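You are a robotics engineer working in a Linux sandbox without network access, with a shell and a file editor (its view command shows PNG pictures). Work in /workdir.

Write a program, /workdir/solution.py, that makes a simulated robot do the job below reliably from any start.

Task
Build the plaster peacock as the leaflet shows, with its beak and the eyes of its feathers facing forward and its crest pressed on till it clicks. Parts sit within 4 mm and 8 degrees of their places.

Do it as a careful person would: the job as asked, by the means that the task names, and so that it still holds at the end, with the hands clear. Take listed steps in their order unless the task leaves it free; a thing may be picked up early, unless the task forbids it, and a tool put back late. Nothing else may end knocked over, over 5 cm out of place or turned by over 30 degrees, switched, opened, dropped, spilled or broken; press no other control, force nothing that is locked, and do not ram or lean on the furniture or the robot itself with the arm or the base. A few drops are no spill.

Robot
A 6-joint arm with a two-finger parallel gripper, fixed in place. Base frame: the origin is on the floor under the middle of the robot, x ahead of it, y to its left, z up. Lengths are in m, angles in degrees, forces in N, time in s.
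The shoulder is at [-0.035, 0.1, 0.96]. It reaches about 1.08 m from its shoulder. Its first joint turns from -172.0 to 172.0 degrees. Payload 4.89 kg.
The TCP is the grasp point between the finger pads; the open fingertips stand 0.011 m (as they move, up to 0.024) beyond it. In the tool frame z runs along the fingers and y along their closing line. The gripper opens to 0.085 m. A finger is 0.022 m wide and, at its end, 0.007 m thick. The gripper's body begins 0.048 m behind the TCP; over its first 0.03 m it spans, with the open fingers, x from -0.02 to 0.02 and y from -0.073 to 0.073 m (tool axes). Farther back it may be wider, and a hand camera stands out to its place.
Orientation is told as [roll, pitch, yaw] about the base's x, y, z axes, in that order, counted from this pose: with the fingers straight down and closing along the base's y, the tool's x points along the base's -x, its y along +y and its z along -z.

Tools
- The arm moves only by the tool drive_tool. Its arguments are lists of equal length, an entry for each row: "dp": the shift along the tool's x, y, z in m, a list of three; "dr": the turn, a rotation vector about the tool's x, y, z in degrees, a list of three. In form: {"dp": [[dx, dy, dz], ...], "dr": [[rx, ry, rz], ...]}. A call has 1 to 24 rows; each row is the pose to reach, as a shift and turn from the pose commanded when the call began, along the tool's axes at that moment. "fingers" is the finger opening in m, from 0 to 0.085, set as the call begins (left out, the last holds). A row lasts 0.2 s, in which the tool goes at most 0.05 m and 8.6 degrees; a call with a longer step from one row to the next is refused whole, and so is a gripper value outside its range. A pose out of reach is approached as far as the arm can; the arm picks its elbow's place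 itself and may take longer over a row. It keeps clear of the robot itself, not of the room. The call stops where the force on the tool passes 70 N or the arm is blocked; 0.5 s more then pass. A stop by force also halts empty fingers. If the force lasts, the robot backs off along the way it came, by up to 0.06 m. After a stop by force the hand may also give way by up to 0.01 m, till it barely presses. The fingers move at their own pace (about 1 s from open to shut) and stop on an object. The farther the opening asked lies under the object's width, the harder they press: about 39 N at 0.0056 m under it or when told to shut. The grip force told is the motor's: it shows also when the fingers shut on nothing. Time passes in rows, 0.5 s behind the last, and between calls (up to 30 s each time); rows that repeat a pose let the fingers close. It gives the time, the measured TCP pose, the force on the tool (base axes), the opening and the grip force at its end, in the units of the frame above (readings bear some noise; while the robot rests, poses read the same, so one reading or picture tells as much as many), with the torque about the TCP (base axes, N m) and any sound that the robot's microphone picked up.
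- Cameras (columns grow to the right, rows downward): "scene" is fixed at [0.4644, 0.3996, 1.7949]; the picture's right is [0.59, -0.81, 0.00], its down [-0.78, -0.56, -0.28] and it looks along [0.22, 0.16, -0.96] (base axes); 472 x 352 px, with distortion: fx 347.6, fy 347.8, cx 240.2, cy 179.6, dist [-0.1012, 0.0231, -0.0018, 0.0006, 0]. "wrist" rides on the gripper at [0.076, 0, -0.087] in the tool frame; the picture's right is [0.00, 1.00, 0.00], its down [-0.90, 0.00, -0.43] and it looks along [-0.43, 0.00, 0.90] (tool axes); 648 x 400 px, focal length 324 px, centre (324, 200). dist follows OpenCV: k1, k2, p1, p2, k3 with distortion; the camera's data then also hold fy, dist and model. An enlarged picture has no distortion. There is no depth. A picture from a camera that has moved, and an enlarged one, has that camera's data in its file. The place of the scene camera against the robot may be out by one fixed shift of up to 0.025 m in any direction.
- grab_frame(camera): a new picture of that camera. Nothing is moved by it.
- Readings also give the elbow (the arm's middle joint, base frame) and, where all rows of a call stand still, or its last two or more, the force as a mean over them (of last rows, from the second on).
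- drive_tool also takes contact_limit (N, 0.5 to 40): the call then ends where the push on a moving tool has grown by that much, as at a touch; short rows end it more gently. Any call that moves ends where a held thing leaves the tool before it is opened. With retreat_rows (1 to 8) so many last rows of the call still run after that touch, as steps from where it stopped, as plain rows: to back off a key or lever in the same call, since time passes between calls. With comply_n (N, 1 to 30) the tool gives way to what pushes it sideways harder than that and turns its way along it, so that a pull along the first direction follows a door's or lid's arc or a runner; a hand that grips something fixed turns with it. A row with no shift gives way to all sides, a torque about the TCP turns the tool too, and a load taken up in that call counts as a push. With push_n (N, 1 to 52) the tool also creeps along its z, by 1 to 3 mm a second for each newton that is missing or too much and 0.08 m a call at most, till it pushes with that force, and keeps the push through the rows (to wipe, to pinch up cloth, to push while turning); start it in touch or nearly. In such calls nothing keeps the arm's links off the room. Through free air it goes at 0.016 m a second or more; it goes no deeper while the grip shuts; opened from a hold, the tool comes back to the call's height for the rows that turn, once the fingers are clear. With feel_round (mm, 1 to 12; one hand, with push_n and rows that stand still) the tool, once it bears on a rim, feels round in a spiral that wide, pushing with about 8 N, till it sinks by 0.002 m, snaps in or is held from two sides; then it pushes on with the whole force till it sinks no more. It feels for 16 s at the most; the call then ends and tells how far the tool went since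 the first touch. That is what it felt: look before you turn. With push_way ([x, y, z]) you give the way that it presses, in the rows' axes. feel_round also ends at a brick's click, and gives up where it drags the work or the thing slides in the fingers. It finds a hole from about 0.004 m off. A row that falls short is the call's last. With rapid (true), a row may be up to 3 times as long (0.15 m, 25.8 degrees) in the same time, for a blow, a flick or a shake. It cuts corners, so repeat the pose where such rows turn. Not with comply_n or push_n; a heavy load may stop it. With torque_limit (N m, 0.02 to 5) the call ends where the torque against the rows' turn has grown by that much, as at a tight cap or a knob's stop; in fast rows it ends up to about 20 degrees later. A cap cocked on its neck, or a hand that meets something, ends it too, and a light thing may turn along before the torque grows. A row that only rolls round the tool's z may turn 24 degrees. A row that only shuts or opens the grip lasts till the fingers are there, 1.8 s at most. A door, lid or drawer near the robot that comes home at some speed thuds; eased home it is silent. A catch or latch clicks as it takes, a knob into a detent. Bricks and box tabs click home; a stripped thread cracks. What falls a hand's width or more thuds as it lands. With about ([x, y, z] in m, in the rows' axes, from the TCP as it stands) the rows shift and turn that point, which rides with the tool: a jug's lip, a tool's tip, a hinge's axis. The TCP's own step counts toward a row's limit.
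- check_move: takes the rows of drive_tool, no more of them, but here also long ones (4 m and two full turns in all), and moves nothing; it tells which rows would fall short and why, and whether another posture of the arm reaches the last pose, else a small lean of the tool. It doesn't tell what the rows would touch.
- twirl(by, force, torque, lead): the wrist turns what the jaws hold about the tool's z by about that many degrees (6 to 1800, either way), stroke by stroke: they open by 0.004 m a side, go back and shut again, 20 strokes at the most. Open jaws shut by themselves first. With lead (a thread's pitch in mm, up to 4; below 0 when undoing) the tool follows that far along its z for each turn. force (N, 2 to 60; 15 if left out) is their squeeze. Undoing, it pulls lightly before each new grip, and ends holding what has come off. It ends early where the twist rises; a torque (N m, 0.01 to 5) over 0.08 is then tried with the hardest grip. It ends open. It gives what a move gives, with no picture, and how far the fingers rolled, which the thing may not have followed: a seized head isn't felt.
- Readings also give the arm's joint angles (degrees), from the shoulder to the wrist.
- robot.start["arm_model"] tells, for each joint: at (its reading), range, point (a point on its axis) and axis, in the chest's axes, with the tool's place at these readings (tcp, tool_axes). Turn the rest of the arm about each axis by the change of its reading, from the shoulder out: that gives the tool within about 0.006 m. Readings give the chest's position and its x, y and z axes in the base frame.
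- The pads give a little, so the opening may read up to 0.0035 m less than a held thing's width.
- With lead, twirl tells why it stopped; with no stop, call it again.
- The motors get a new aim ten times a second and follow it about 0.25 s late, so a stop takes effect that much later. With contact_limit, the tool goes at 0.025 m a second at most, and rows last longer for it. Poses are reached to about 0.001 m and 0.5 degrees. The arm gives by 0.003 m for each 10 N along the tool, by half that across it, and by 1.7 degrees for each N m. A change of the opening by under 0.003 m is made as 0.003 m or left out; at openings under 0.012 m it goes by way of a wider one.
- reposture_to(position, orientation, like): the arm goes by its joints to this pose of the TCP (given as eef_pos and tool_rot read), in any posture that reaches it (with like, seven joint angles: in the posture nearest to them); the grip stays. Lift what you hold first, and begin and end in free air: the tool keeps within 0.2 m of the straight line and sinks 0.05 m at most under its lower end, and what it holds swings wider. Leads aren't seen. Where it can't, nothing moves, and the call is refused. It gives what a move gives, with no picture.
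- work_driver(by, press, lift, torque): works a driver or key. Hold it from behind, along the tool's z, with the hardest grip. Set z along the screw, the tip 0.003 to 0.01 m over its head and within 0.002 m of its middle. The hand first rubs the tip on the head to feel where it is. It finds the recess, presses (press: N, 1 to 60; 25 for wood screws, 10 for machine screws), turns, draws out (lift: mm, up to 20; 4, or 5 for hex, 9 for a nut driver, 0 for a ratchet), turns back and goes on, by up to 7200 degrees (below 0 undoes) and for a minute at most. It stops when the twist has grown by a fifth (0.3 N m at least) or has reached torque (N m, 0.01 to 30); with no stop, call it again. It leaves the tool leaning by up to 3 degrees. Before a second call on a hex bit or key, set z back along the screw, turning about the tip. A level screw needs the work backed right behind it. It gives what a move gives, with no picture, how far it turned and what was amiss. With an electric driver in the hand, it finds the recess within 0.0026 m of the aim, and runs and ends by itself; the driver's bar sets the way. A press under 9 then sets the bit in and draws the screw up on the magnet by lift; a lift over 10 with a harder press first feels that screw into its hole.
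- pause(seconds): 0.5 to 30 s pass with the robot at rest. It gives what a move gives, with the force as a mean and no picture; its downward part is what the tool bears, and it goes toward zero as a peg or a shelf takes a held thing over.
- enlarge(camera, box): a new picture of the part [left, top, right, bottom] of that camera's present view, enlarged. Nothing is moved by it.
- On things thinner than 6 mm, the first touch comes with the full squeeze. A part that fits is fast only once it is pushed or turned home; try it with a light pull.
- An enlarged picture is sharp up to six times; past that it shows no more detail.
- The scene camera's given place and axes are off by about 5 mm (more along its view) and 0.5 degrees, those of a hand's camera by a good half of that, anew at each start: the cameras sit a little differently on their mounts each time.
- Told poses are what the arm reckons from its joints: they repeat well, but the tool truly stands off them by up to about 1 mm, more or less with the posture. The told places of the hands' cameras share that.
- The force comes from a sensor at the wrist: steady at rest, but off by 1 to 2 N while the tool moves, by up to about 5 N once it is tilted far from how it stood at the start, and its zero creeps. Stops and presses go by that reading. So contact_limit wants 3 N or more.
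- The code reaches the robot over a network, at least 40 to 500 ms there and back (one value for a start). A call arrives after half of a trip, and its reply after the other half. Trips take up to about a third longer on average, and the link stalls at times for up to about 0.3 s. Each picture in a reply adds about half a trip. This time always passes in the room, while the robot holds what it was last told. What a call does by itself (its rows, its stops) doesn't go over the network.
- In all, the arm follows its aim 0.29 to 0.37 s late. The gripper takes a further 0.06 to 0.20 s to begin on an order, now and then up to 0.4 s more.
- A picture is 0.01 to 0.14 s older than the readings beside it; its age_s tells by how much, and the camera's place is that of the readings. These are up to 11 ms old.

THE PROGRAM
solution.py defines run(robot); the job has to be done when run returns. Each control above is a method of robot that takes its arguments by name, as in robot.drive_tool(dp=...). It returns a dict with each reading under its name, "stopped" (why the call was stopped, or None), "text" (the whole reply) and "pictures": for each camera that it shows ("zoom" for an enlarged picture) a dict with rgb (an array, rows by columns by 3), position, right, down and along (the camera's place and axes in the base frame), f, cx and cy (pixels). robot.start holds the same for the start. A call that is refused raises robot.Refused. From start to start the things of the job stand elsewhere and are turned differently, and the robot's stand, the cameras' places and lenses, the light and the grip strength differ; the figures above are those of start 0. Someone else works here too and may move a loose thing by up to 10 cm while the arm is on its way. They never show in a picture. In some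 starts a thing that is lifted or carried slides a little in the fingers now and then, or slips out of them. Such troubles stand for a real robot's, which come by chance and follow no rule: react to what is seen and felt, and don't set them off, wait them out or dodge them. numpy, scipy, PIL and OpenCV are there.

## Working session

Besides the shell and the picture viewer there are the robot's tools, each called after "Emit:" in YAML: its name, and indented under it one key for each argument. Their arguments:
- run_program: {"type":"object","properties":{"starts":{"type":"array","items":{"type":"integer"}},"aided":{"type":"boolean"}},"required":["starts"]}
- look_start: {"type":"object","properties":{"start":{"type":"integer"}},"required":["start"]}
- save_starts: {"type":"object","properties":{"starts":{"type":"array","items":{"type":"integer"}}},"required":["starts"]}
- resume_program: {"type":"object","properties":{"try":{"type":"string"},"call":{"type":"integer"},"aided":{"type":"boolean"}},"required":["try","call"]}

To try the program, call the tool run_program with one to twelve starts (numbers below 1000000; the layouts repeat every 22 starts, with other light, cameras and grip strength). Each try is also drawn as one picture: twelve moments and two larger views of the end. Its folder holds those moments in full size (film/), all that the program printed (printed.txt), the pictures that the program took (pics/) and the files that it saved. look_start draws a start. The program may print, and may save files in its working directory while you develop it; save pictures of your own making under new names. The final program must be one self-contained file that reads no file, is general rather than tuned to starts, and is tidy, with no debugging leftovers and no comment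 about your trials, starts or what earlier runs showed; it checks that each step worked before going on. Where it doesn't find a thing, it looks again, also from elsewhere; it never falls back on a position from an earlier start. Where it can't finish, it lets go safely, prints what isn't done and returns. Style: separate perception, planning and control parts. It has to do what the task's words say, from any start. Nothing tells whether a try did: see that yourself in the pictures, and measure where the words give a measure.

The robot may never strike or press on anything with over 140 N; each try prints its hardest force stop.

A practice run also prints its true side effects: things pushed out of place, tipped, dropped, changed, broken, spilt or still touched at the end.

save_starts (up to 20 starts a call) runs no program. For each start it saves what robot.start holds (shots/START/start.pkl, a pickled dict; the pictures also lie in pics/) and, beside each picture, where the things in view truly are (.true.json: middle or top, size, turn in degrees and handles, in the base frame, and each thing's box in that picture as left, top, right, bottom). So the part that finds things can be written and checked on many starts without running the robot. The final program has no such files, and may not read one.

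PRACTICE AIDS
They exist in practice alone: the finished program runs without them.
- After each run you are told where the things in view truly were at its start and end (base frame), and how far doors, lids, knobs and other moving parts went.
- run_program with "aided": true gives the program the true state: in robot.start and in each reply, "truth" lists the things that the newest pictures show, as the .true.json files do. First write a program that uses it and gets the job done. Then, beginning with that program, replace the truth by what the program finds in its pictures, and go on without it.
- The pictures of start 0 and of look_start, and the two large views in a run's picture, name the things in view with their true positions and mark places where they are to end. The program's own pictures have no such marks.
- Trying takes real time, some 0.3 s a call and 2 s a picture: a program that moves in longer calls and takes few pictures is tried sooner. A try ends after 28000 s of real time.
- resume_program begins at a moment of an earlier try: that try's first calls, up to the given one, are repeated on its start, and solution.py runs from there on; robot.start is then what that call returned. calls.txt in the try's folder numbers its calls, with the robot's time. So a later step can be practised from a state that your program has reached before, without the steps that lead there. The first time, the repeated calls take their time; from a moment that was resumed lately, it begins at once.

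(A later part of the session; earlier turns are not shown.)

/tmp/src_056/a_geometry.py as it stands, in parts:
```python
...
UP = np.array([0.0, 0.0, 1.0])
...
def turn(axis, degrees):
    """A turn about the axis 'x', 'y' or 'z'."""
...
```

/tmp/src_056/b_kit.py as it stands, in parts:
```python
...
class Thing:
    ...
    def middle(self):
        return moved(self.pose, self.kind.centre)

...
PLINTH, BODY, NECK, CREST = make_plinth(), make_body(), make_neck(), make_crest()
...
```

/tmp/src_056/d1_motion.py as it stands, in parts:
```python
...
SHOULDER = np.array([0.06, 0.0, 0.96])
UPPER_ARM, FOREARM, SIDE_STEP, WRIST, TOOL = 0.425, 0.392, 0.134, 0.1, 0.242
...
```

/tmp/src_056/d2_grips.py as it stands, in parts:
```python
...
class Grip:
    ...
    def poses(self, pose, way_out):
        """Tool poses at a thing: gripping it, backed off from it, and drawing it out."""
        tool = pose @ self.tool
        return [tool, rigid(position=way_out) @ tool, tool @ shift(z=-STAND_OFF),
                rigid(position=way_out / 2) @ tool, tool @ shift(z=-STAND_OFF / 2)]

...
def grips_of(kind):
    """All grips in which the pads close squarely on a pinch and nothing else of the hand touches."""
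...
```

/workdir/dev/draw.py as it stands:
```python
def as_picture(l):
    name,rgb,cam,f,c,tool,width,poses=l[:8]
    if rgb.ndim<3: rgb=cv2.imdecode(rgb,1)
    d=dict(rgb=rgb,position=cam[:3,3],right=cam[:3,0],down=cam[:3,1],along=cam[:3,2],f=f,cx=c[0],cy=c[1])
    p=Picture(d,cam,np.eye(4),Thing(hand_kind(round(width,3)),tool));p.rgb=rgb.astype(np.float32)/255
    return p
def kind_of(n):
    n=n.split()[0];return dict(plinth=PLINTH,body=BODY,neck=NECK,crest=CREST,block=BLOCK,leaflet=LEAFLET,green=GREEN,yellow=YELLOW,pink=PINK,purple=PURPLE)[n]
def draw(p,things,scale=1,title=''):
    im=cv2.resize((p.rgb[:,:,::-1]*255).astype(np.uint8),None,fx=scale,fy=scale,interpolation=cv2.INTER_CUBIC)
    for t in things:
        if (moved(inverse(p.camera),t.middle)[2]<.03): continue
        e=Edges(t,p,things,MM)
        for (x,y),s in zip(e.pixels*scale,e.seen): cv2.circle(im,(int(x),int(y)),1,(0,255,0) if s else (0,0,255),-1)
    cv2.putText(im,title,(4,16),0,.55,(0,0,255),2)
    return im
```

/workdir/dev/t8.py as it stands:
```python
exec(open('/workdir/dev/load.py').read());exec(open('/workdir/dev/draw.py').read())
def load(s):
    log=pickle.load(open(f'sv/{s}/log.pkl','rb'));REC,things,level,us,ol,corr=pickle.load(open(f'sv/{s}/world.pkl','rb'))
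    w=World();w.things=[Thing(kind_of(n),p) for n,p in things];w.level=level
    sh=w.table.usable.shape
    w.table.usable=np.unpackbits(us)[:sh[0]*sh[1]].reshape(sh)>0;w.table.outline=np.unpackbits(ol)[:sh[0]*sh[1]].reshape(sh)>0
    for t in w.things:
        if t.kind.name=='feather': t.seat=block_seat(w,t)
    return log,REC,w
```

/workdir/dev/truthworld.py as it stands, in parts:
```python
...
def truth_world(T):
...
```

```bash
cd /workdir && cat src/h_hands.py src/c2_world.py
```

```text
# ============================================================================
# The job: handling things
# ============================================================================

NUDGES = [(0, 0), (0, 0), (1.2, 0), (-1.2, 0), (0, 1.2), (0, -1.2), (2.4, 0.5), (-2.4, -0.5), (2, -1.2), (-2, 1.2)]
BESIDE = (0, 4)


class Hands:
    """Takes things up, plugs them in, sets them down and slides the plinth."""

    def __init__(self, rig, scout):
        self.rig, self.arm, self.world, self.scout = rig, rig.arm, rig.world, scout
        self.failed_grips = []

    def hover_over(self, thing, grip):
        """Stands off from a thing and looks; tells whether all is still as planned."""
        before = thing.pose
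        self.rig.go(thing.pose @ grip.tool @ shift(z=-STAND_OFF), grip.opening)
        picture = self.rig.look()
        if self.scout.glance(picture):
            return False
        if thing.seat and thing.seat.host.kind is BLOCK:
            self.scout.confirm(thing.seat.host, picture)
        self.scout.confirm(thing, picture if thing.kind is PLINTH else self.rig.look(thing.window()))
        return (np.linalg.norm(thing.middle - moved(before, thing.kind.centre)) < 4 * MM
                and gap(before, thing.pose)[1] < 5)

    def close_on(self, thing, grip):
        arm, tool = self.arm, thing.pose @ grip.tool
        arm.line(tool @ shift(z=-0.85 * STAND_OFF))
        if not self.rig.nose(tool, 5 * MM, 5):
            arm.line(tool)
        reached = gap(arm.pose, tool)[0] < 3 * MM
        if reached:
            arm.pinch(grip.width)
        if not reached or arm.squeeze < FIRM or not -7 * MM < arm.width - grip.width < 2 * MM:
            self.failed_grips.append(grip)
            self.let_go(grip)
            raise Trouble(f"the fingers got no proper hold of the {thing}")

    def let_go(self, grip):
        self.arm.fingers(grip.opening)
        self.rig.held = None
        self.arm.line(self.arm.pose @ shift(z=-STAND_OFF), 8 * MM)

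    def take(self, thing, seats, keep_free):
        """Picks a thing up in a grip that leads to one of the seats, or to a rest if none are given."""
        for _ in range(4):
            pick = Transfer(self.world, thing, seats, keep_free).pick(self.failed_grips)
            if not pick:
                raise NoWay(f"there is no way to take the {thing}")
            thing.pose = pick.pose
            if self.hover_over(thing, pick.grip):
                break
        else:
            raise Trouble(f"the place of the {thing} is unclear")
        self.close_on(thing, pick.grip)
        rig, way_out = self.rig, Stop(thing.pose, thing.seat).way_out
        rig.held, rig.grip, thing.seat = thing, pick.grip, None
        self.arm.clicked &= thing.kind is not CREST
        lifted = rigid(position=way_out) @ self.arm.pose
        if rig.nose(lifted, 5 * MM, 8) and rig.nose(lifted, 3 * MM, 12):
            self.failed_grips.append(pick.grip)
            self.let_go(pick.grip)
            raise Trouble(f"the {thing} does not come free")
        self.scout.gauge(rig.look(thing.window()), known=False)

    def put(self, seats, keep_free):
        """Brings the held thing to one of the seats, or to a rest where it can be gripped anew."""
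        rig, thing = self.rig, self.rig.held
        for _ in range(4):
            grip = rig.grip
            stop = Transfer(self.world, thing, seats, keep_free).drop(grip)
            if not stop:
                raise NoWay(f"there is no way to put the {thing} down")
            spin = stop.seat and inverse(stop.seat.pose) @ stop.pose
            rig.go(rigid(position=stop.way_out) @ stop.pose @ grip.tool)
            picture = rig.look()
            changed = self.scout.glance(picture)
            self.scout.gauge(rig.look(thing.window()))
            if stop.seat:
                self.scout.confirm(stop.seat.host, picture)
            far, angle = gap(grip.tool, rig.grip.tool)
            if not changed and far < 5 * MM and angle < 5:
                break
        if stop.seat:
            self.plug(stop.seat, spin)
        else:
            self.set_down(stop.pose)

    def set_down(self, pose):
        """The neck is set down leaning forward a little, since from a backward lean it rocks over onto its beak."""
        rig, thing = self.rig, self.rig.held
        tool = pose @ turn("x", 1.2 if thing.kind is NECK and lean(pose[:3, 2]) < 5 else 0) @ rig.grip.tool
        if not rig.nose(shift(z=5 * MM) @ tool, 4 * MM, 3) and not rig.nose(shift(z=-18 * MM) @ tool, 1.3 * MM, 3):
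            rig.nose(shift(z=HOVER) @ tool, 5 * MM, 8)
            raise Trouble(f"the {thing} did not meet the table")
        thing.pose = pose
        self.let_go(rig.grip)

    def lay_down(self, keep_free, tilts=(0,)):
        """Lowers the held thing onto a free part of the table, as it hangs or tilted so that it tips over."""
        rig, thing = self.rig, self.rig.held
        self.failed_grips.append(rig.grip.plan)
        for pose in layings(self.world, thing, rig.grip, keep_free, tilts):
            if list(rig.views([shift(z=HOVER) @ pose @ rig.grip.tool])):
                return self.set_down(pose)
        raise NoWay(f"there is no room to lay the {thing} down")

    def plug(self, seat, spin):
        """Steers the held thing into a seat by eye and by touch, pushes it home and lets go."""
        rig, thing = self.rig, self.rig.held

        def tool_for(height, nudge=(0, 0)):
            return seat.pose @ spin @ shift(nudge[0] * MM, nudge[1] * MM, height) @ rig.grip.tool

        def height():
            return (inverse(seat.pose) @ thing.pose)[2, 3]

        def lift(distance):
            return rigid(position=seat.pose[:3, 2] * distance)

        def aim(firm):
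            mouth = moved(seat.pose, box_corners((-0.02, -0.02, seat.depth), (0.02, 0.02, seat.depth)))
            picture = rig.look(np.r_[thing.window(4 * MM), mouth])
            self.scout.gauge(picture, firm=firm)
            self.scout.confirm(seat.host, picture)

        def lower(nudge):
            rig.nose(tool_for(seat.depth + 3 * MM, nudge), 2 * MM, 4)
            return rig.nose(tool_for(-6 * MM, nudge), 1.2 * MM, 5)

        def rise_from_rim():
            rig.adopt(lift(seat.depth - height()) @ thing.pose)
            rig.nose(lift(5 * MM) @ self.arm.pose, 2 * MM, 8)
            aim(firm=True)

        try:
            rig.nose(tool_for(seat.depth + AIM), 4 * MM, 4)
            aim(firm=False)
            if thing.kind.name == "feather" and rig.grip.slid > 3 * MM:  # Its length is hard to see; it is felt.
                rig.nose(tool_for(seat.depth + AIM, BESIDE), 2 * MM, 4)
                lower(BESIDE)
                if height() > 0.45 * seat.depth:
                    rise_from_rim()
            for nudge in NUDGES:
                touched = lower(nudge)
                if height() < 0.62 * seat.depth:
                    break
                rise_from_rim()
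            else:
                raise Trouble(f"the {thing} does not find its seat")
            if not rig.nose(lift(-max(height(), 0) - 3 * MM) @ self.arm.pose, 0.8 * MM, 7) and not touched:
                raise Trouble(f"the {thing} did not meet the bottom of its seat")
        except Trouble:
            if rig.held:
                rig.nose(lift(seat.depth + HOVER - height()) @ self.arm.pose, 4 * MM, 12)
            raise
        thing.seat = seat
        self.let_go(rig.grip)
        if seat.host.kind is BLOCK:
            self.scout.review(thing)
        else:
            self.scout.inspect([thing])

    def press(self, crest):
        """Presses the crest down with the shut fingertips, ever harder, till it clicks."""
        rig, arm = self.rig, self.arm
        tool, down = plan_press(self.world, crest), -crest.home()[:3, 2]
        rig.go(tool @ shift(z=-STAND_OFF), WIDEST / 2)
        arm.fingers(0.0)
        try:
            arm.line(rigid(position=-down * 12 * MM) @ tool)
            for force in (5, 14, 20, 27, 35):
                if not rig.nose(rigid(position=down * (6 + force / 2) * MM) @ tool, MM, force) or arm.clicked:
                    break
        finally:
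            arm.line(rigid(position=-down * 2 * HOVER) @ tool, 8 * MM)
        if not arm.clicked:
            raise Trouble("the crest did not click")

    def drag(self, thing):
        """Draws a thing that the fingers cannot get round into the open, lightly, under their shut tips."""
        rig, arm = self.rig, self.arm
        tool, way = plan_drag(self.world, thing)
        rig.go(tool @ shift(z=-STAND_OFF), WIDEST / 2)
        arm.fingers(0.0)
        arm.line(tool @ shift(z=-10 * MM))
        if rig.nose(shift(z=-6 * MM) @ tool, MM, 3):
            arm.line(rigid(position=way) @ arm.pose, 4 * MM, push_n=4)
        arm.line(arm.pose @ shift(z=-STAND_OFF), 8 * MM)

    def slide_plinth(self, grip, poses):
        """Slides the plinth over the table through the poses."""
        plinth = self.world.one_of(PLINTH)
        if not self.hover_over(plinth, grip):
            return
        self.close_on(plinth, grip)
        held_up = self.arm.follow([shift(z=MM) @ pose @ grip.tool for pose in poses + poses[-1:]], contact_limit=16)
        self.world.put(plinth, self.arm.pose @ inverse(grip.tool))
        self.let_go(grip)
        self.scout.locate_plinth()
        if held_up:
            raise Trouble("the plinth did not slide freely")


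# ============================================================================
# Perception: what is known of the table and the things on it
# ============================================================================

class Table:
    """Maps of the table's top: its outline, and where it is bare or bears known things."""

    CELL, REACH = 4 * MM, 1.4

    def __init__(self):
        self.outline = self.usable = np.zeros((int(2 * self.REACH / self.CELL),) * 2, bool)

    @property
    def inside(self):
        """For each cell the distance to the table's edge."""
        return cv2.distanceTransform(self.outline.astype(np.uint8), cv2.DIST_L2, 3) * self.CELL

    def places(self):
        along = (np.arange(len(self.usable)) + 0.5) * self.CELL - self.REACH
        return np.stack(np.meshgrid(along, along, indexing="ij"), -1)

    def cells(self, points):
        index = np.clip(((points[..., :2] + self.REACH) / self.CELL).astype(int), 0, len(self.usable) - 1)
        return index[..., 0], index[..., 1]

    def look_up(self, layer, points):
        return layer[self.cells(points)]

    def room(self, things):
        """For each cell the distance to the table's edge or to the nearest of the things."""
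        free = self.usable.astype(np.uint8)
        for thing in things:
            outline = np.column_stack(self.cells(moved(thing.pose, thing.kind.points))[::-1]).astype(np.int32)
            cv2.fillConvexPoly(free, cv2.convexHull(outline), 0)
        return cv2.distanceTransform(free, cv2.DIST_L2, cv2.DIST_MASK_PRECISE) * self.CELL


class World:
    """The things that have been found, the table, and the height of its top."""

    def __init__(self):
        self.things, self.table, self.level = [], Table(), None

    def all_of(self, kind):
        return [thing for thing in self.things if thing.kind is kind]

    def one_of(self, kind):
        return next(iter(self.all_of(kind)), None)

    def without(self, *left_out):
        return [thing for thing in self.things if thing not in left_out]

    def riders(self, host):
        """The things that are plugged into a host, and those on them."""
        direct = [thing for thing in self.things if thing.seat and thing.seat.host is host]
        return direct + [rider for thing in direct for rider in self.riders(thing)]

    def put(self, thing, pose):
        """Gives a thing a new pose, and takes what is plugged into it along."""
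        for rider in self.riders(thing):
            rider.pose = pose @ inverse(thing.pose) @ rider.pose
        thing.pose = pose

    def stands(self, thing):
        """Whether a thing is upright on the table."""
        return lean(thing.pose[:3, 2]) < 5 and abs(thing.pose[2, 3] - self.level - thing.kind.foot) < 6 * MM

    def built_in(self, thing):
        return bool(thing.seat) and (thing.seat.host.kind is PLINTH or self.built_in(thing.seat.host))

    def vacant(self, pose, mover=None):
        return not any(thing.seat and np.linalg.norm(thing.pose[:3, 3] - pose[:3, 3]) < 8 * MM
                       for thing in self.without(mover))

    def open_places(self, step):
        return [place for place in step.places
                if not any(thing.seat and thing.seat.place is place for thing in self.things)]

    def open_steps(self):
        return [step for step in STEPS if self.open_places(step)]

    def spares(self, step):
        """The parts for a step that are not in their places; only those on the plinth, if there are such."""
        spares = [thing for thing in self.all_of(step.kind)
                  if not (thing.seat and any(thing.seat.place is place for place in step.places))]
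        return [thing for thing in spares if self.built_in(thing)] or spares
```

```bash
cd /workdir && export OMP_NUM_THREADS=1 && cat src/e_control.py src/f_rig.py && grep -h "SHORT" runs/05[0-8]_*/debug.txt | cut -c1-170 | awk '{print}' | shuf -n 25 --random-source=solution.py; ls runs | grep -E "start(14|124|146|256|278|300|322|344|454|1004|1026)$"
```

```text
# ============================================================================
# Control: the arm, the fingers and the hand's camera
# ============================================================================

SQUEEZE = 3.3 * MM
HOLDING, FIRM = 4.0, 12.0


class Arm:
    """Moves the tool. Rows are counted from the measured pose, so each call also takes up what the last one lacked."""

    def __init__(self, robot):
        self.robot, self.correction, self.gains, self.clicked = robot, np.eye(4), None, False
        self.note(robot.start)
        self.mount = inverse(self.pose) @ told_camera(robot.start["pictures"]["wrist"])

    def note(self, reply):
        axes = Rotation.from_euler("xyz", reply["tool_rot"], degrees=True).as_matrix() * (-1, 1, -1)
        self.pose, self.width = rigid(axes, reply["eef_pos"]), reply["gripper_width"]
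        self.squeeze, self.force = reply["finger_force"], np.array(reply.get("mean force", reply["force"]))
        self.clicked |= bool(re.search("heard:.*(snap|click)", reply["text"]))
        return reply["stopped"]

    def follow(self, poses, **options):
        """Runs through the poses, a row for each; returns why it was stopped, or None."""
        for first in range(0, len(poses), 22):
            steps = np.array([untwist(inverse(self.pose) @ pose) for pose in poses[first:first + 22]])
            try:
                reply = self.robot.drive_tool(dp=steps[:, :3].tolist(), dr=steps[:, 3:].tolist(), **options)
            except self.robot.Refused as refusal:
                raise Trouble(f"a move was refused: {refusal}") from refusal
            if stopped := self.note(reply):
                return stopped
        return None

    def line(self, goal, stride=15 * MM, **options):
        far, angle = gap(self.pose, goal)
        count = int(max(far / stride, angle / 4)) + 1
        return self.follow([between(self.pose, goal, row / count) for row in range(1, count + 1)] + [goal], **options)

    def sweep(self, postures):
        """Goes by the joints through the postures, halting at each."""
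        for posture in postures:
            start = posture_at(self.pose)
            if abs(posture - start).max() < 0.5:
                continue
            rows = joint_rows(start, posture, 36 * MM)
            rows = [(start + rows[0]) / 2, *rows[:-1], posture - (rows[0] - start) / 3, posture, posture]
            stopped = self.follow([tool_at(joints) for joints in rows])
            if not stopped and gap(self.pose, tool_at(posture))[0] > 4 * MM:
                stopped = self.line(tool_at(posture))
            if stopped:
                raise Trouble(f"the arm was held up: {stopped}")
            if gap(self.pose, tool_at(posture))[0] > 10 * MM:
                raise NoWay("the arm fell short of a pose")

    def fingers(self, opening):
        self.note(self.robot.drive_tool(dp=[[0, 0, 0]] * 2, dr=[[0, 0, 0]] * 2, fingers=opening))

    def open_to(self, opening):
        if abs(opening - self.width) > 3 * MM:
            self.fingers(opening)

    def pinch(self, width):
        """Grips gently enough for plaster; the fingers are told to shut only where they are too weak for that."""
        for opening in (width - SQUEEZE, width - 2 * SQUEEZE):
            self.fingers(opening)
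            if self.squeeze > FIRM:
                return
        if self.width > opening + SQUEEZE:
            self.fingers(width + 3 * SQUEEZE)
            self.fingers(0.0)

    def picture(self, points=None, box=(0, 0, 648, 400)):
        """A picture of the hand's camera, enlarged to the points if some are given."""
        if points is not None:
            local = moved(inverse(self.pose @ self.mount @ self.correction), points)
            flat = np.clip((324, 200) + 324 * local[:, :2] / np.maximum(local[:, 2:], 0.02), 0, (648, 400))
            half = np.clip(((np.ptp(flat, axis=0) + 12) / (648, 400)).max(), 1 / 6, 1) * np.array([324, 200])
            middle = np.clip((flat.min(0) + flat.max(0)) / 2, half, (648, 400) - half)
            box = (*(middle - half), *(middle + half))
        data = self.robot.enlarge(camera="wrist", box=[int(round(edge)) for edge in box])["pictures"]["zoom"]
        hand = Thing(hand_kind(round(self.width, 3)), self.pose)
        picture = Picture(data, self.pose @ self.mount, self.correction, hand)
        if self.gains is None:
            self.gains = white_balance(picture)
        picture.balance(self.gains)
        return picture


class Rig:
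    """The arm among the things, and the thing that it holds."""

    def __init__(self, robot):
        self.arm, self.world = Arm(robot), World()
        self.held = self.grip = None

    def track(self):
        """Moves the held thing along with the tool; it is given up for lost when the pads press on nothing."""
        if self.held and (self.arm.squeeze < HOLDING or self.arm.width < 3 * MM):
            lost, self.held = self.held, None
            self.world.things.remove(lost)
            raise Trouble(f"the {lost} has slipped out of the fingers")
        if self.held:
            self.held.pose = self.arm.pose @ inverse(self.grip.tool)

    def adopt(self, pose):
        """Takes note that the held thing has come to this pose between the pads."""
        self.held.pose, self.grip = pose, self.grip.with_tool(inverse(pose) @ self.arm.pose)

    def go(self, tool, opening=None):
        """Travels to a pose on a free path; empty fingers take a new opening before that, if there is room for it."""
        arm, load = self.arm, self.held and (self.held.kind, inverse(self.grip.tool))
        room = Room(self.world.without(self.held), self.world.level)
        at_once = opening and room.round_hand(arm.pose, opening) > 4 * MM
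        path = Path(room, arm.pose, tool, max(opening if at_once else 0, arm.width), load)
        if load:
            path.keep_low(self.world.table)
        if at_once:
            arm.open_to(opening)
        try:
            arm.sweep(path.postures[1:])
        finally:
            self.track()
        if opening:
            arm.open_to(opening)

    def rise(self):
        """Feels its way up out of a place from which no free path leads."""
        posture = raised(self.arm.pose, 2 * HOVER)
        if posture is not None:
            self.nose(tool_at(posture), 4 * MM, 4)

    def nose(self, tool, stride, limit):
        """Goes straight to a pose; tells whether it touched something with `limit` newtons on the way."""
        touched = self.arm.line(tool, stride, contact_limit=limit)
        self.track()
        return bool(touched)

    def look(self, points=None):
        picture = self.arm.picture(points)
        if self.held:
            picture.load = {self.held: copy.copy(self.held)}
        return picture

    def looks(self, poses, points, count):
        """Pictures of the points from the first few poses that it can get to; the camera looks past a held thing."""
        nod = CAMERA @ turn("x", -15 if self.held else 0) @ inverse(CAMERA)
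        return [self.look(points) for _ in itertools.islice(self.views(pose @ nod for pose in poses), count)]

    def views(self, poses):
        """Goes to each of the poses that it can get to."""
        for pose in poses:
            try:
                self.go(pose, None if self.held else WIDEST)
            except NoWay:
                continue
            yield pose
 357 c107     SHORT line 8 [ 1.   0.   3.4  0.1  0.4 -0. ] [ 33.8  45.2  68.6 132.4  95.   12.8]
1503 c436     SHORT line 8 [0.4 0.2 3.4 0.  0.  0. ] [ 28.3  51.9  50.5 102.6  90.4  72.8]
 309 c95     SHORT sweep 19 [-2.5  0.7 -1.1  0.1 -0.2 -0.3] [ 33.4  45.6  62.  126.7  94.6  11.9]
 988 c290     SHORT sweep 15 [ 2.5 -1.6 -1.2  0.2  0.2  0.1] [ 24.3  62.5  28.7  90.   90.8 -28.9]
1154 c320     SHORT line 8 [-0.4  0.6  3.3  0.   0.   0. ] [  48.    44.2   55.1  102.2   99.6 -108.2]
 712 c199     SHORT line 8 [ 0.4 -0.3  3.7 -0.3  0.6 -0.2] [ 59.   56.7  34.1  75.2 104.6 -42.3]
 691 c198     SHORT line 8 [ 2.2  1.   4.   0.1  0.  -0. ] [ 56.9  60.8  29.4  88.8 110.4 -86.6]
1146 c313     SHORT line 8 [0.2 0.6 2.8 0.  0.  0. ] [  28.    52.    50.2  102.1   89.6 -106.9]
 648 c178     SHORT line 8 [0.9 0.4 2.7 0.2 0.2 0. ] [31.  61.2 32.8 82.1 73.  53.4]
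 740 c232     SHORT line 8 [-0.2  1.1  3.1  0.   0.   0. ] [ 48.6  55.3  37.8  88.5 110.1 -77.7]
 945 c280     SHORT line 8 [-0.5  1.   3.1  0.   0.   0. ] [38.1 39.7 60.2 92.6 82.  45.6]
 466 c136     SHORT line 8 [ 0.3 -0.3  4.   0.   0.   0. ] [ 35.5  65.1  22.2  84.   99.8 107.2]
 583 c237     SHORT line 8 [0.5 0.3 3.4 0.  0.  0. ] [ 59.   58.9  36.9  95.6  90.  -55. ]
 417 c167     SHORT line 8 [ 0.7 -0.   3.   0.1  0.5  0.1] [33.8 55.8 35.1 72.5 79.1 30.7]
 882 c239     SHORT line 8 [0.  0.4 3.9 0.  0.  0. ] [  27.9   51.9   50.4  102.4   89.4 -107.3]
 243 c219     SHORT line 8 [0.1 0.6 3.7 0.  0.  0. ] [ 62.1  62.   31.   92.7  90.1 -91.9]
 850 c294     SHORT line 8 [-0.9  0.2  3.2  0.   0.   0. ] [  38.4   43.2   55.3   91.2   82.7 -137. ]
1218 c350     SHORT line 8 [-0.3  0.6  3.5  0.   0.   0. ] [ 47.6  55.7  35.1  91.7 100.  -95.4]
 752 c207     SHORT line 8 [-0.1 -0.5  3.9  0.   0.   0. ] [ 64.1  48.6  63.2 113.4 130.4 -92.4]
1078 c307     SHORT line 8 [ 0.8 -0.7  2.8  0.   0.   0. ] [ 40.   39.4  93.3 156.2  84.1 -11.4]
 349 c127     SHORT line 8 [ 1.2 -0.1  3.2  0.   0.   0. ] [ 37.8  50.6  53.1 105.8 102.9  82.5]
 510 c219     SHORT line 8 [-0.1 -0.3  3.4  0.   0.   0. ] [39.1 52.6 40.1 76.9 76.2 41. ]
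1288 c360     SHORT line 8 [-0.2  0.8  3.   0.   0.   0. ] [  28.3   51.8   50.8  102.9   90.5 -107.1]
3251 c982     SHORT line 8 [-0.  -0.1  3.3  0.   0.   0. ] [ 27.6  51.9  50.3 101.9  88.4  71.8]
 263 c103     SHORT line 8 [ 1.5 -0.5  3.2  0.   0.   0. ] [23.8 69.5 21.4 69.1 55.6 54.6]
008_start14
017_start14
022_start124
023_start146
032_start146
045_start1004
048_start1026
058_start454
```

```bash
cd /workdir && cat dev/debug.py | head -120; cat dev/load.py; ls dev shots | head -120
```

```text
import pickle as _pk,time as _tm,sys as _sys,traceback as _tb
np.set_printoptions(precision=1,suppress=True,linewidth=200)
SC=np.array([1e3]*3+[1]*3);LOG=[];RIGS=[];T0=_tm.time();REC=[];CALLS=[0]
def D(*a): print('%4.0f c%d'%(_tm.time()-T0,CALLS[0]),*a,file=open('debug.txt','a'))
def wrap(owner,name):
    def deco(f):
        old=getattr(owner,name) if owner else globals()[name]
        new=lambda *a,**k: f(old,*a,**k)
        setattr(owner,name,new) if owner else globals().__setitem__(name,new)
    return deco
def caller(n=3): return _sys._getframe(n).f_code.co_name
@wrap(Rig,'__init__')
def _(old,s,robot):
    class R:
        start=robot.start;Refused=robot.Refused
        def __getattr__(_,n): return getattr(robot,n)
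        def enlarge(_,**k):
            r=robot.enlarge(**k);TRUTH.append(r.get('truth'));return r
    old(s,R());RIGS.append(s)
TRUTH=[]
def terr(t,i):
    T=TRUTH[i]
    if not T: return ''
    T=T.get('things',T) if isinstance(T,dict) else T
    if isinstance(T,dict): T=[x for v in T.values() for x in (v['things'] if isinstance(v,dict) else v)]
    c=[x for x in T if t.kind.name in x['name']]
    if not c: return ''
    x=min(c,key=lambda x:np.linalg.norm(x['centre']-t.middle))
    return f" TRUE {(x['centre']-t.middle)@t.pose[:3,:3]*1e3} tilt {x['tilt']}/{lean(t.pose[:3,2]):.1f}"

@wrap(Rig,'look')
def _(old,s,points=None):
    p=old(s,points);CALLS[0]+=1
    LOG.append((caller(),cv2.imencode('.png',(p.rgb*255+.5).astype(np.uint8))[1],p.camera,p.f,p.centre,s.arm.pose,s.arm.width,[(str(t),t.pose) for t in s.world.things],p.told));p.index=len(LOG)-1
    return p
@wrap(Arm,'note')
def _(old,s,reply):
    if not hasattr(s,'pose'): return old(s,reply)
    CALLS[0]+=1
    extra=[l for l in reply['text'].split('\n') if l and not l.startswith(('clock','eef','tool','joint','elbow','chest','ft_','force','gripper','finger','mean force'))]
    extra=[l for l in extra if any(w in l.lower() for w in ('sound','click','thud','crack','left','short','hear','block'))]
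    if extra: D('      SAYS',[l[:140] for l in extra])
    return old(s,reply)
@wrap(None,'recognise')
def _(old,kind,picture,point,level,others):
    t,sc=old(kind,picture,point,level,others);REC.append((picture.index,str(t),point,level,[(str(o),o.pose) for o in others]))
    if sc<.8 and sc>.55 or t.pose[2,2]<.9 and sc>.55: D(f'  #{picture.index} recognise {t} {sc:.2f} at {t.middle*1e3} yaw {heading(t.pose[:,0]):.0f} up {t.pose[2,2]:.2f}')
    return t,sc
@wrap(None,'recognise_fallen')
def _(old,kind,pictures,point,others):
    t,sc=old(kind,pictures,point,others)
    for p in pictures: LOG[p.index]=LOG[p.index][:7]+([(str(t),t.pose)]+LOG[p.index][7],)+LOG[p.index][8:]
    D(f'  #{[p.index for p in pictures]} FALLEN {t} {sc:.2f} from {point*1e3} at {t.middle*1e3} yaw {heading(t.pose[:,0]):.0f} up {t.pose[2,:3]}',terr(t,pictures[-1].index))
    return t,sc
def fitlog(name,pics):
    @wrap(None,name)
    def _(old,t,*a,**k):
        p0=t.pose;m=old(t,*a,**k);pp=a[pics];pp=pp if isinstance(pp,list) else [pp]
        for p in pp if caller() not in('refine','seat_in_blocks') and not(caller()=='judge' and not any(t.seat.place is q for q in PLACES)) else []: LOG[p.index]=LOG[p.index][:7]+([(str(t),t.pose)]+[(str(o),p.load.get(o,o).pose) for o in RIGS[0].world.things if o is not t and not(o.kind is t.kind and gap(o.pose,p0)[0]<.004)],)+LOG[p.index][8:]
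        ref=t.home() if name=='fit_seated' else p0
        if caller() not in('refine','seat_in_blocks') and not(caller()=='judge' and not any(t.seat.place is q for q in PLACES)): D(f'    #{[p.index for p in pp]} {name} {t} {m.share:.2f}/{m.expected}',untwist(inverse(ref)@t.pose)*SC,terr(t,pp[-1].index))
        return m
fitlog('on_table',0);fitlog('in_block',0);fitlog('fit_seated',0);fitlog('fit_held',1)
@wrap(Rig,'nose')
def _(old,s,tool,stride,limit):
    r=old(s,tool,stride,limit);f=_sys._getframe(2);f=f.f_back if f.f_code.co_name in('lower','rise_from_rim') else f
    if 'seat' in f.f_locals and s.held:
        h=f.f_locals['seat'].pose@f.f_locals['spin'];D('    nose',limit,r,'off',untwist(inverse(h)@s.held.pose)*SC,'F',s.arm.force@h[:3,:3],'sq %.0f'%s.arm.squeeze)
    elif r: D('    nose',caller(),limit,'touched; short by',untwist(inverse(tool)@s.arm.pose)*SC,'F',s.arm.force)
    return r
@wrap(Arm,'follow')
def _(old,s,poses,**k):
    r=old(s,poses,**k)
    if not r and not k and gap(s.pose,poses[-1])[0]>2.5*MM: D('    SHORT',caller(),len(poses),untwist(inverse(poses[-1])@s.pose)*SC,joints_for(s.pose,50))
    return r
@wrap(Scout,'review')
def _(old,s,t):
    old(s,t);D('  review',t,untwist(inverse(t.seat.pose)@t.pose)*SC,terr(t,len(LOG)-1))
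@wrap(Hands,'close_on')
def _(old,s,t,g):
    try: old(s,t,g)
    finally: D('  close_on',t,'cost %.2f'%g.cost,'tool',untwist(g.tool@turn('x',180))*SC,'w %.1f/%.1f'%(s.arm.width*1e3,g.width*1e3),'sq %.0f'%s.arm.squeeze)
@wrap(Hands,'take')
def _(old,s,t,seats,k): D('TAKE',t,len(seats),t.middle*1e3);old(s,t,seats,k)
@wrap(Hands,'put')
def _(old,s,seats,k): D('PUT',s.rig.held,len(seats));old(s,seats,k)
@wrap(Hands,'slide_plinth')
def _(old,s,g,poses): D('SLIDE',untwist(poses[0])*SC,untwist(poses[-1])*SC);old(s,g,poses)
@wrap(Job,'take_stock')
def _(old,s): D('STOCK');old(s);D('  missing',[k.paint for k in s.scout.missing()],'blocks',len(s.world.all_of(BLOCK)),'corr',untwist(s.rig.arm.correction)*SC)
@wrap(Trouble,'__init__')
def _(old,s,*a):
    old(s,*a)
    if a[0] not in ('a pose is out of reach','no free path'): D('TROUBLE',*a)
@wrap(None,'run')
def _(old,robot):
    try: old(robot)
    finally:
        w=RIGS[0].world;D('END')
        _pk.dump(TRUTH,open('truth.pkl','wb'));_pk.dump(LOG,open('log.pkl','wb'));_pk.dump((REC,[(str(t),t.pose) for t in w.things],w.level,np.packbits(w.table.usable),np.packbits(w.table.outline),RIGS[0].arm.correction),open('world.pkl','wb'))
Job.MOST_TROUBLES=6
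STATES={};PLACES=[p for st in STEPS for p in st.places]
@wrap(Job,'advance')
def _(old,s,step):
    w=s.world
    if not s.rig.held:
        ix=lambda p:next((i for i,q in enumerate(PLACES) if q is p),p)
        STATES[CALLS[0]]=([(str(t),t.pose,t.seat and (w.things.index(t.seat.host) if t.seat.host in w.things else -1,ix(t.seat.place),t.seat.depth)) for t in w.things],w.level,np.packbits(w.table.usable),np.packbits(w.table.outline),s.rig.arm.correction,s.rig.arm.mount,s.scout.azimuth,s.site_ready)
        _pk.dump(STATES,open('states.pkl','wb'))
    old(s,step)
import glob,pickle,sys,time,os
for _f in sorted(glob.glob('/workdir/src/*.py')): exec(compile(open(_f).read(),_f,'exec'))
np.set_printoptions(precision=2,suppress=True,linewidth=170)
sys.path.insert(0,'/workdir');from mont import mont
SC=np.array([1e3]*3+[1]*3)
dev:
D.pkl
brief.py
cal3.pkl
cast.py
cast2.py
colors.py
debug.py
dims.py
draw.py
drops.py
dry.py
ed.py
endcheck.py
exp1.py
exp2.py
exp3.py
exp4.py
exp5.py
exp_common.py
expn.py
holds.py
hues.py
jumps.py
k.py
lg.sh
lib0.py
lint.py
load.py
meas1.py
meas2.py
meas3.py
meas4.py
mk.py
model.py
refine.py
res.py
sheet.py
show.py
show2.py
showlog.py
slab.py
st.py
sub.py
t1.py
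t10.py
t11.py
t12.py
t13.py
t14.py
t15.py
t16.py
t17.py
t18.py
t2.py
t20.py
t21.py
t22.py
t23.py
t24.py
t25.py
t26.py
t27.py
t28.py
t29.py
t3.py
t30.py
t31.py
t32.py
t33.py
t34.py
t35.py
t36.py
t37.py
t38.py
t39.py
t4.py
t40.py
t41.py
t42.py
t43.py
t44.py
t45.py
t46.py
t47.py
t5.py
t6.py
t7.py
t8.py
t9.py
truthworld.py
viz.py

shots:
0
1
10
11
12
13
14
15
16
17
18
19
2
20
21
22
23
3
300
301
302
303
304
305
306
307
```

```bash
cd /workdir && export OMP_NUM_THREADS=1 && cat dev/dry.py dev/truthworld.py | head -120; ls runs/058_start454 runs/048_start1026; python - <<'E'
import json,glob
for s in (14,300,322,344):
    for f in glob.glob(f'/workdir/shots/{s}/**/*.true.json',recursive=True):
        T=json.load(open(f));T=T.get('things',T) if isinstance(T,dict) else T
        print(s,f.split('/')[-1],[(x['name'],[round(v,3) for v in x['centre']]) for x in T if 'block' in x['name'] or 'yellow' in x['name']])
E
head -c 3000 runs/058_start454/debug.txt | cut -c1-200
```

```text
exec(open('/workdir/dev/t8.py').read())
from multiprocessing import Pool
class FA:
    def __init__(s): s.pose=next(overviews(50,.74));s.width=WIDEST;s.squeeze=20;s.len=0
    def fingers(s,o): s.width=o
    def sweep(s,ps):
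        for p in ps: s.pose=tool_at(p)
class FH:
    def __init__(s,rig,out): s.rig=rig;s.w=rig.world;s.failed_grips=[];s.out=out
    def take(s,t,seats,kf):
        p=Transfer(s.w,t,seats,kf).pick()
        if not p: raise NoWay('take '+str(t))
        t.pose=p.pose;r=s.rig;r.go(t.pose@p.grip.tool@shift(z=-STAND_OFF),p.grip.opening)
        r.arm.pose=rigid(position=Stop(t.pose,t.seat).way_out)@t.pose@p.grip.tool;r.held,r.grip,t.seat=t,p.grip,None;r.arm.width=p.grip.width;r.track()
        s.out.append(f'{str(t)[:2]}{p.grip.cost:.1f}')
    def put(s,seats,kf):
        r=s.rig;t=r.held;st=Transfer(s.w,t,seats,kf).drop(r.grip)
        if not st: raise NoWay('put '+str(t))
        r.go(rigid(position=st.way_out)@st.pose@r.grip.tool);t.pose=st.pose;t.seat=st.seat;r.held=None
        r.arm.pose=st.pose@r.grip.tool@shift(z=-STAND_OFF);r.arm.width=r.grip.opening
        if not st.seat or st.seat.host.kind is BLOCK: s.out.append('REST')
    def slide_plinth(s,g,poses):
        r=s.rig;r.go(poses[0]@g.tool@shift(z=-STAND_OFF),g.opening);s.w.put(s.w.one_of(PLINTH),poses[-1]);r.arm.pose=poses[-1]@g.tool@shift(z=-STAND_OFF);s.out.append('SLIDE%.0f'%heading(poses[-1][:,0]))
def dry(w):
    out=[];j=Job.__new__(Job);j.rig=Rig.__new__(Rig);j.rig.arm=FA();j.rig.world=j.world=w;j.rig.held=j.rig.grip=None
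    j.hands=FH(j.rig,out);j.site_ready=False;j.clearing=None;j.fumbles=0;t0=time.process_time()
    try:
        for n in range(70):
            if not w.open_steps(): break
            j.advance(w.open_steps()[0])
        out.append('views %d'%len(list(j.rig.views(face_views(w.one_of(PLINTH),moved(w.one_of(PLINTH).pose,(0,.02,.11)))))) if not w.open_steps() else 'LOOP')
    except Trouble as e: out.append(f'FAIL {e}')
    return f'{time.process_time()-t0:.0f}s '+' '.join(out)
def one(s):
    log,REC,w=load(s)
    seat_in_blocks(w,[as_picture(l) for l in log if l[0]=='survey'])
    return f'{s} '+dry(w)
if __name__=='__main__' and 'dry' in sys.argv[0]:
  [grips_of(k) for k in (GREEN,YELLOW,PINK,PURPLE,BODY,NECK,CREST,PLINTH)];[len(seat_grips(i)) for i in range(10)]
  with Pool(2) as P:
    for r in P.imap(one,[int(a) for a in sys.argv[1:]] or range(22)): print(r,flush=True)
KINDS={'plinth':PLINTH,'body':BODY,'neck':NECK,'crest':CREST,'block':BLOCK,'leaflet':LEAFLET,'green':GREEN,'yellow':YELLOW,'pink':PINK,'purple':PURPLE}
def truth_world(T):
    w=World();w.level=.74;seen=[]
    for o in T:
        n=o['name'].split();k=KINDS.get(n[0]) or KINDS.get(n[-1])
        if k is None or any(kk is k and np.linalg.norm(np.array(c)-o['centre'])<.03 for kk,c in seen): continue
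        seen.append((k,o['centre']))
        p=standing(*o['centre'][:2],.74+k.foot,o['yaw'])
        if k is NECK: p=p@shift(y=.0062)
        if k is LEAFLET: p=p@shift(y=-.0965)
        if o['tilt']>5 and k is NECK: p=standing(*o['centre'][:2],.74,o['yaw'])@shift(*(-moved(k.rests[1],k.centre))[:2])@k.rests[1]
        w.things.append(Thing(k,p))
    for t in w.things:
        if t.kind.name=='feather':
            for b in w.all_of(BLOCK):
                for s in BLOCK_SOCKETS:
                    if gap(b.pose@s,t.pose)[0]<.01: t.seat=Seat(b,s,BLOCK_DEPTH)
    return w
runs/048_start1026:
calls.txt
film
film.png
pics
printed.txt
solution.py

runs/058_start454:
calls.txt
debug.txt
film
film.png
log.pkl
pics
printed.txt
solution.py
states.pkl
truth.pkl
world.pkl
14 000_wrist.true.json [('yellow tail feather', [0.78, 0.547, 0.81]), ('yellow tail feather', [0.343, 0.818, 0.81])]
14 000_scene.true.json [('yellow tail feather', [0.78, 0.547, 0.81]), ('yellow tail feather', [0.343, 0.818, 0.81])]
300 000_wrist.true.json [('yellow tail feather', [0.78, 0.547, 0.81]), ('yellow tail feather', [0.344, 0.818, 0.81]), ('drying block', [0.76, 0.569, 0.755])]
300 000_scene.true.json [('yellow tail feather', [0.78, 0.547, 0.81]), ('yellow tail feather', [0.344, 0.818, 0.81]), ('drying block', [0.76, 0.569, 0.755])]
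322 000_wrist.true.json [('yellow tail feather', [0.78, 0.547, 0.81]), ('yellow tail feather', [0.343, 0.818, 0.81])]
322 000_scene.true.json [('yellow tail feather', [0.78, 0.547, 0.81]), ('yellow tail feather', [0.343, 0.818, 0.81])]
344 000_wrist.true.json [('yellow tail feather', [0.78, 0.547, 0.81]), ('yellow tail feather', [0.344, 0.818, 0.81])]
344 000_scene.true.json [('yellow tail feather', [0.78, 0.547, 0.81]), ('yellow tail feather', [0.344, 0.818, 0.81])]
   0 c0 STOCK
  21 c6     #[0, 1, 2] on_table leaflet 0.60/343 [-7.4 -0.5  0.4 -0.1  0.2  0. ] 
  78 c34   missing [] blocks 2 corr [ 2.2  0.2 -4.   0.2  0.2 -0.2]
  97 c34 SLIDE [531.3 758.9 740.1   0.    0.  -42.2] [531.3 608.9 740.1   0.    0.  -52.2]
 111 c39     #[21] on_table plinth 0.98/133 [-0.   0.6  0.2 -0.1  0.   0.2]  TRUE [-0.2 -0.8 -0.4] tilt 0/0.1
 118 c43   close_on plinth cost 1.10 tool [ -0.   -6.   50.5  -0.    0.  -90. ] w 10.0/10.0 sq 22
 139 c51     #[23, 24] on_table plinth 0.94/413 [ 0.8  1.2 -0.3 -0.2 -0.1  0.3]  TRUE [-0.8 -0.8  0.1] tilt 0/0.2
 139 c51 TAKE green feather 2 [288.5 845.  810.2]
 145 c54     #[25] on_table block 0.95/98 [ 0.1  2.4  0.  -0.  -0.   0. ]  TRUE [ 1.9  0.9 -0.1] tilt 0/0.0
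 146 c55     #[26] in_block green feather 0.98/62 [ 0.  -0.3  0.  -0.4  0.   0. ]  TRUE [ 2.   0.9 -0.1] tilt 0/0.4
 151 c59   close_on green feather cost 0.03 tool [   0.    -0.3   94.    15.7    0.  -179.3] w 8.0/8.7 sq 27
 156 c61     #[27] fit_held green feather 0.91/92 [ 0.8 -0.7  0.   0.1 -0.4  0.1]  TRUE [ 0.8  0.6 -3.9] tilt 1/0.8
 156 c61 PUT green feather 2
 171 c67     #[30] fit_held green feather 0.91/91 [ 0.  -0.2  0.  -0.1 -0.  -0.1]  TRUE [ 0.9  0.6 -3.2] tilt 60/59.9
 171 c67     #[28] on_table plinth 0.94/208 [-0.8 -0.9  0.1  0.2  0.  -0. ]  TRUE [-0.1  0.4 -0.2] tilt 0/0.2
 174 c68     nose 4 False off [-0.8  0.3 30.8  0.   0.4  0.2] F [ 2.8 -1.1 -2.6] sq 18
 175 c69     #[31] fit_held green feather 0.90/91 [ 0. -0.  0. -0. -0.  0.]  TRUE [ 1.2  0.7 -3.8] tilt 60/60.5
 175 c69     #[31] on_table plinth 1.00/96 [-0.1 -0.3 -0.1  0.1  0.1  0.2]  TRUE [-0.   0.6 -0. ] tilt 0/0.1
 177 c70     nose 4 False off [ 0.7 -0.4 27.3 -0.  -0.3 -0.2] F [ 2.4 -1.6 -3.3] sq 18
 184 c71     nose 5 True off [ 0.   0.1  4.   0.  -0.2 -0.3] F [ 1.9 -0.9 -2.1] sq 19
 187 c72     nose 7 True off [-0.   0.   4.   0.1 -0.1 -0.2] F [ 2.2 -0.9 -2. ] sq 18
 202 c80     #[32, 33] on_table plinth 0.96/296 [ 0.7  1.1  0.1 -0.1 -0.2 -0.1]  TRUE [-0.5 -0.7 -0.3] tilt 0/0.2
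 202 c80     #[32, 33] fit_seated green feather 1.00/412 [-0.6 -0.   0.8 -0.4  3.2 -0.6]  TRUE [ 0.2 -1.4 -0.6] tilt 63/63.0
 202 c80 TAKE green feather 1 [237.6 876.7 810.1]
 210 c84     #[34] on_table block 0.97/118 [ 1.7  1.9 -0.1 -0.   0.1  0.1]  TRUE [ 0.2 -1.  -0.1] tilt 0/0.1
 211 c85     #[35] in_block green feather 0.94/65 [ 0.   0.1  0.   0.3 -0.  -0.1]  TRUE [ 0.1 -0.3 -0.1] tilt 0/0.3
 216 c89   close_on green feather cost 0.13 tool [  2.1  -0.3 105.8  -0.   10.    0. ] w 8.0/8.7 sq 28
 221 c91     #[36] fit_held green feather 0.91/75 [-1.7  0.3  0.1 -0.1  0.9 -0.3]  TRUE [ 0.5 -0.2  0.1] tilt 0/0.7
 221 c91 PUT green feather 1
 229 c94     #[38] fit_held green feather 0.99/70 [ 0.1  0.1 -0.   0.2 -0.1  0. ]  TRUE [ 0.1 -0.   0.4] tilt 1/0.3
 229 c94     #[37] on_table block 0.97/154 [ 0.3 -1.1  0.1  0.  -0.   0.2]  TRUE [-0.1  0.1 -0.2] tilt 0/0.0
 231 c95     nose 4 False off [-0.8 -0.3 26.6 -0.2  0.  -0.1] F [ 0.4  0.  -0.5] sq 28
 232 c96     #[39] fit_hel
```

```bash
cd /workdir && export OMP_NUM_THREADS=1 && cat > dev/t48.py <<'E'
exec(open('/workdir/dev/st.py').read());exec(open('/workdir/dev/truthworld.py').read())
import json
S=pickle.load(open('shots/14/start.pkl','rb'))
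print([ (j['range']) for j in S['arm_model']['joints']] if 'joints' in S['arm_model'] else S['arm_model'])
def margin(tool):
    wrist = tool[:3, 3] - TOOL * tool[:3, 2] - SHOULDER
    pan = math.degrees(math.atan2(wrist[1], wrist[0]) - math.asin(SIDE_STEP / max(math.hypot(*wrist[:2]), SIDE_STEP)))
    back = turn("z", -pan)[:3, :3]
    axes, wrist = back @ tool[:3, :3], back @ wrist
    pitch = math.atan2(-axes[0, 2], -axes[2, 2])
    return UPPER_ARM+FOREARM-math.hypot(wrist[0] - WRIST * math.cos(pitch), wrist[2] + WRIST * math.sin(pitch))
for s in range(22):
    T=[]
    for f in glob.glob(f'shots/{s}/**/*.true.json',recursive=True):
        x=json.load(open(f));T+=x.get('things',x) if isinstance(x,dict) else x
    w=truth_world(T);out=[]
    for t in w.things:
        if t.kind.name=='feather':
            out.append(max(min(margin(p) for p in g.poses(t.pose,UP*.045)) for g in grips_of(t.kind) if g.cost<1.2))
    print(s,len(out),np.sort(out)[:4]*1e3, [round(math.dist(t.middle[:2],SHOULDER[:2]),3) for t in w.things if t.kind in(BODY,NECK,CREST,PLINTH)])
E
python dev/t48.py
python - <<'E'
import pickle,glob,numpy as np
for f in sorted(glob.glob('/workdir/runs/*/truth.pkl')):
    try: TR=pickle.load(open(f,'rb'))
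    except: continue
    B=[]
    for T in TR:
        if not T: continue
        T=T.get('things',T) if isinstance(T,dict) else T
        if isinstance(T,dict): T=[x for v in T.values() for x in (v['things'] if isinstance(v,dict) else v)]
        for x in T:
            if 'block' in x['name'] and not any(np.linalg.norm(np.array(x['centre'])-b)<.008 for b in B): B.append(np.array(x['centre']))
    if len(B)>2: print(f,B)
E
```

```text
{'at': [1.13, 9.39, 0.0, 87.79, 97.21, 89.97, 1.11], 'range': [[-170.0, 170.0], [-95.0, 112.0], [0.0, 0.0], [2.0, 164.0], [-66.0, 273.0], [-170.0, 170.0], [-175.0, 175.0]], 'point': [[0.06, 0.0, 0.0], [0.0573, 0.138, 0.0], [0.0573, 0.138, 0.0], [0.1292, 0.0084, 0.4193], [0.518, 0.016, 0.3704], [0.5155, 0.143, 0.3704], [0.6156, 0.145, 0.2704]], 'axis': [[0.0, 0.0, 1.0], [-0.0197, 0.9998, 0.0], [0.0, 0.0, 0.0], [-0.0197, 0.9998, 0.0], [0.0197, -0.9998, 0.0], [-0.9998, -0.0197, -0.0006], [0.0006, 0.0006, -1.0]], 'slides': [False, False, False, False, False, False, False], 'tcp': [0.6156, 0.1451, 0.1284], 'tool_axes': [[-1.0, -0.0003, -0.0006], [-0.0003, 1.0, 0.0006], [0.0006, 0.0006, -1.0]]}
0 7 [167.03 169.64 175.56 180.02] [0.842, 0.665, 0.936, 0.928]
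1 7 [ 99.24 115.4  125.51 130.95] [0.795, 0.718, 0.586, 0.687]
2 7 [ 62.95 105.95 113.77 119.61] [0.835, 0.706, 0.699, 0.668]
3 7 [15.25 16.55 17.77 21.2 ] [0.722, 0.573, 0.635, 0.642]
4 7 [113.23 141.95 166.04 182.61] [0.719, 0.769, 0.536, 0.635]
5 7 [100.01 106.75 112.94 144.86] [0.827, 0.972, 0.732, 0.668]
6 7 [30.96 33.02 36.73 65.74] [0.681, 0.777, 0.712, 0.837]
7 7 [67.45 81.46 90.45 94.04] [0.86, 0.726, 0.953, 0.735]
8 7 [144.   155.15 161.43 173.9 ] [0.768, 0.628, 0.884, 0.731]
9 7 [106.75 119.9  121.9  123.78] [0.799, 0.968, 0.63, 0.626]
10 7 [149.61 152.14 157.91 162.57] [0.76, 0.569, 0.84, 0.743]
11 7 [109.13 112.53 118.28 123.93] [0.676, 0.857, 0.866, 0.682]
12 7 [53.59 57.29 61.77 65.21] [0.84, 0.974, 0.904, 0.669]
13 7 [165.29 208.6  249.9  252.81] [0.741, 0.697, 0.741, 0.983]
14 7 [ 5.32  8.7  14.69 65.55] [0.893, 0.77, 0.812, 0.904]
15 7 [144.91 155.39 161.17 245.82] [0.744, 0.68, 0.595, 0.63]
16 7 [74.38 80.36 85.31 88.33] [0.785, 0.75, 0.892, 0.612]
17 7 [100.19 119.94 134.64 142.12] [0.741, 0.733, 0.865, 0.645]
18 7 [ 70.41 103.3  121.71 133.67] [0.85, 0.701, 0.693, 0.672]
19 7 [184.74 219.54 248.22 265.59] [0.757, 0.579, 0.542, 0.886]
20 7 [37.78 42.08 47.32 50.79] [0.812, 0.959, 0.654, 0.752]
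21 7 [76.98 77.16 81.08 82.64] [0.741, 0.77, 0.74, 0.602]
```

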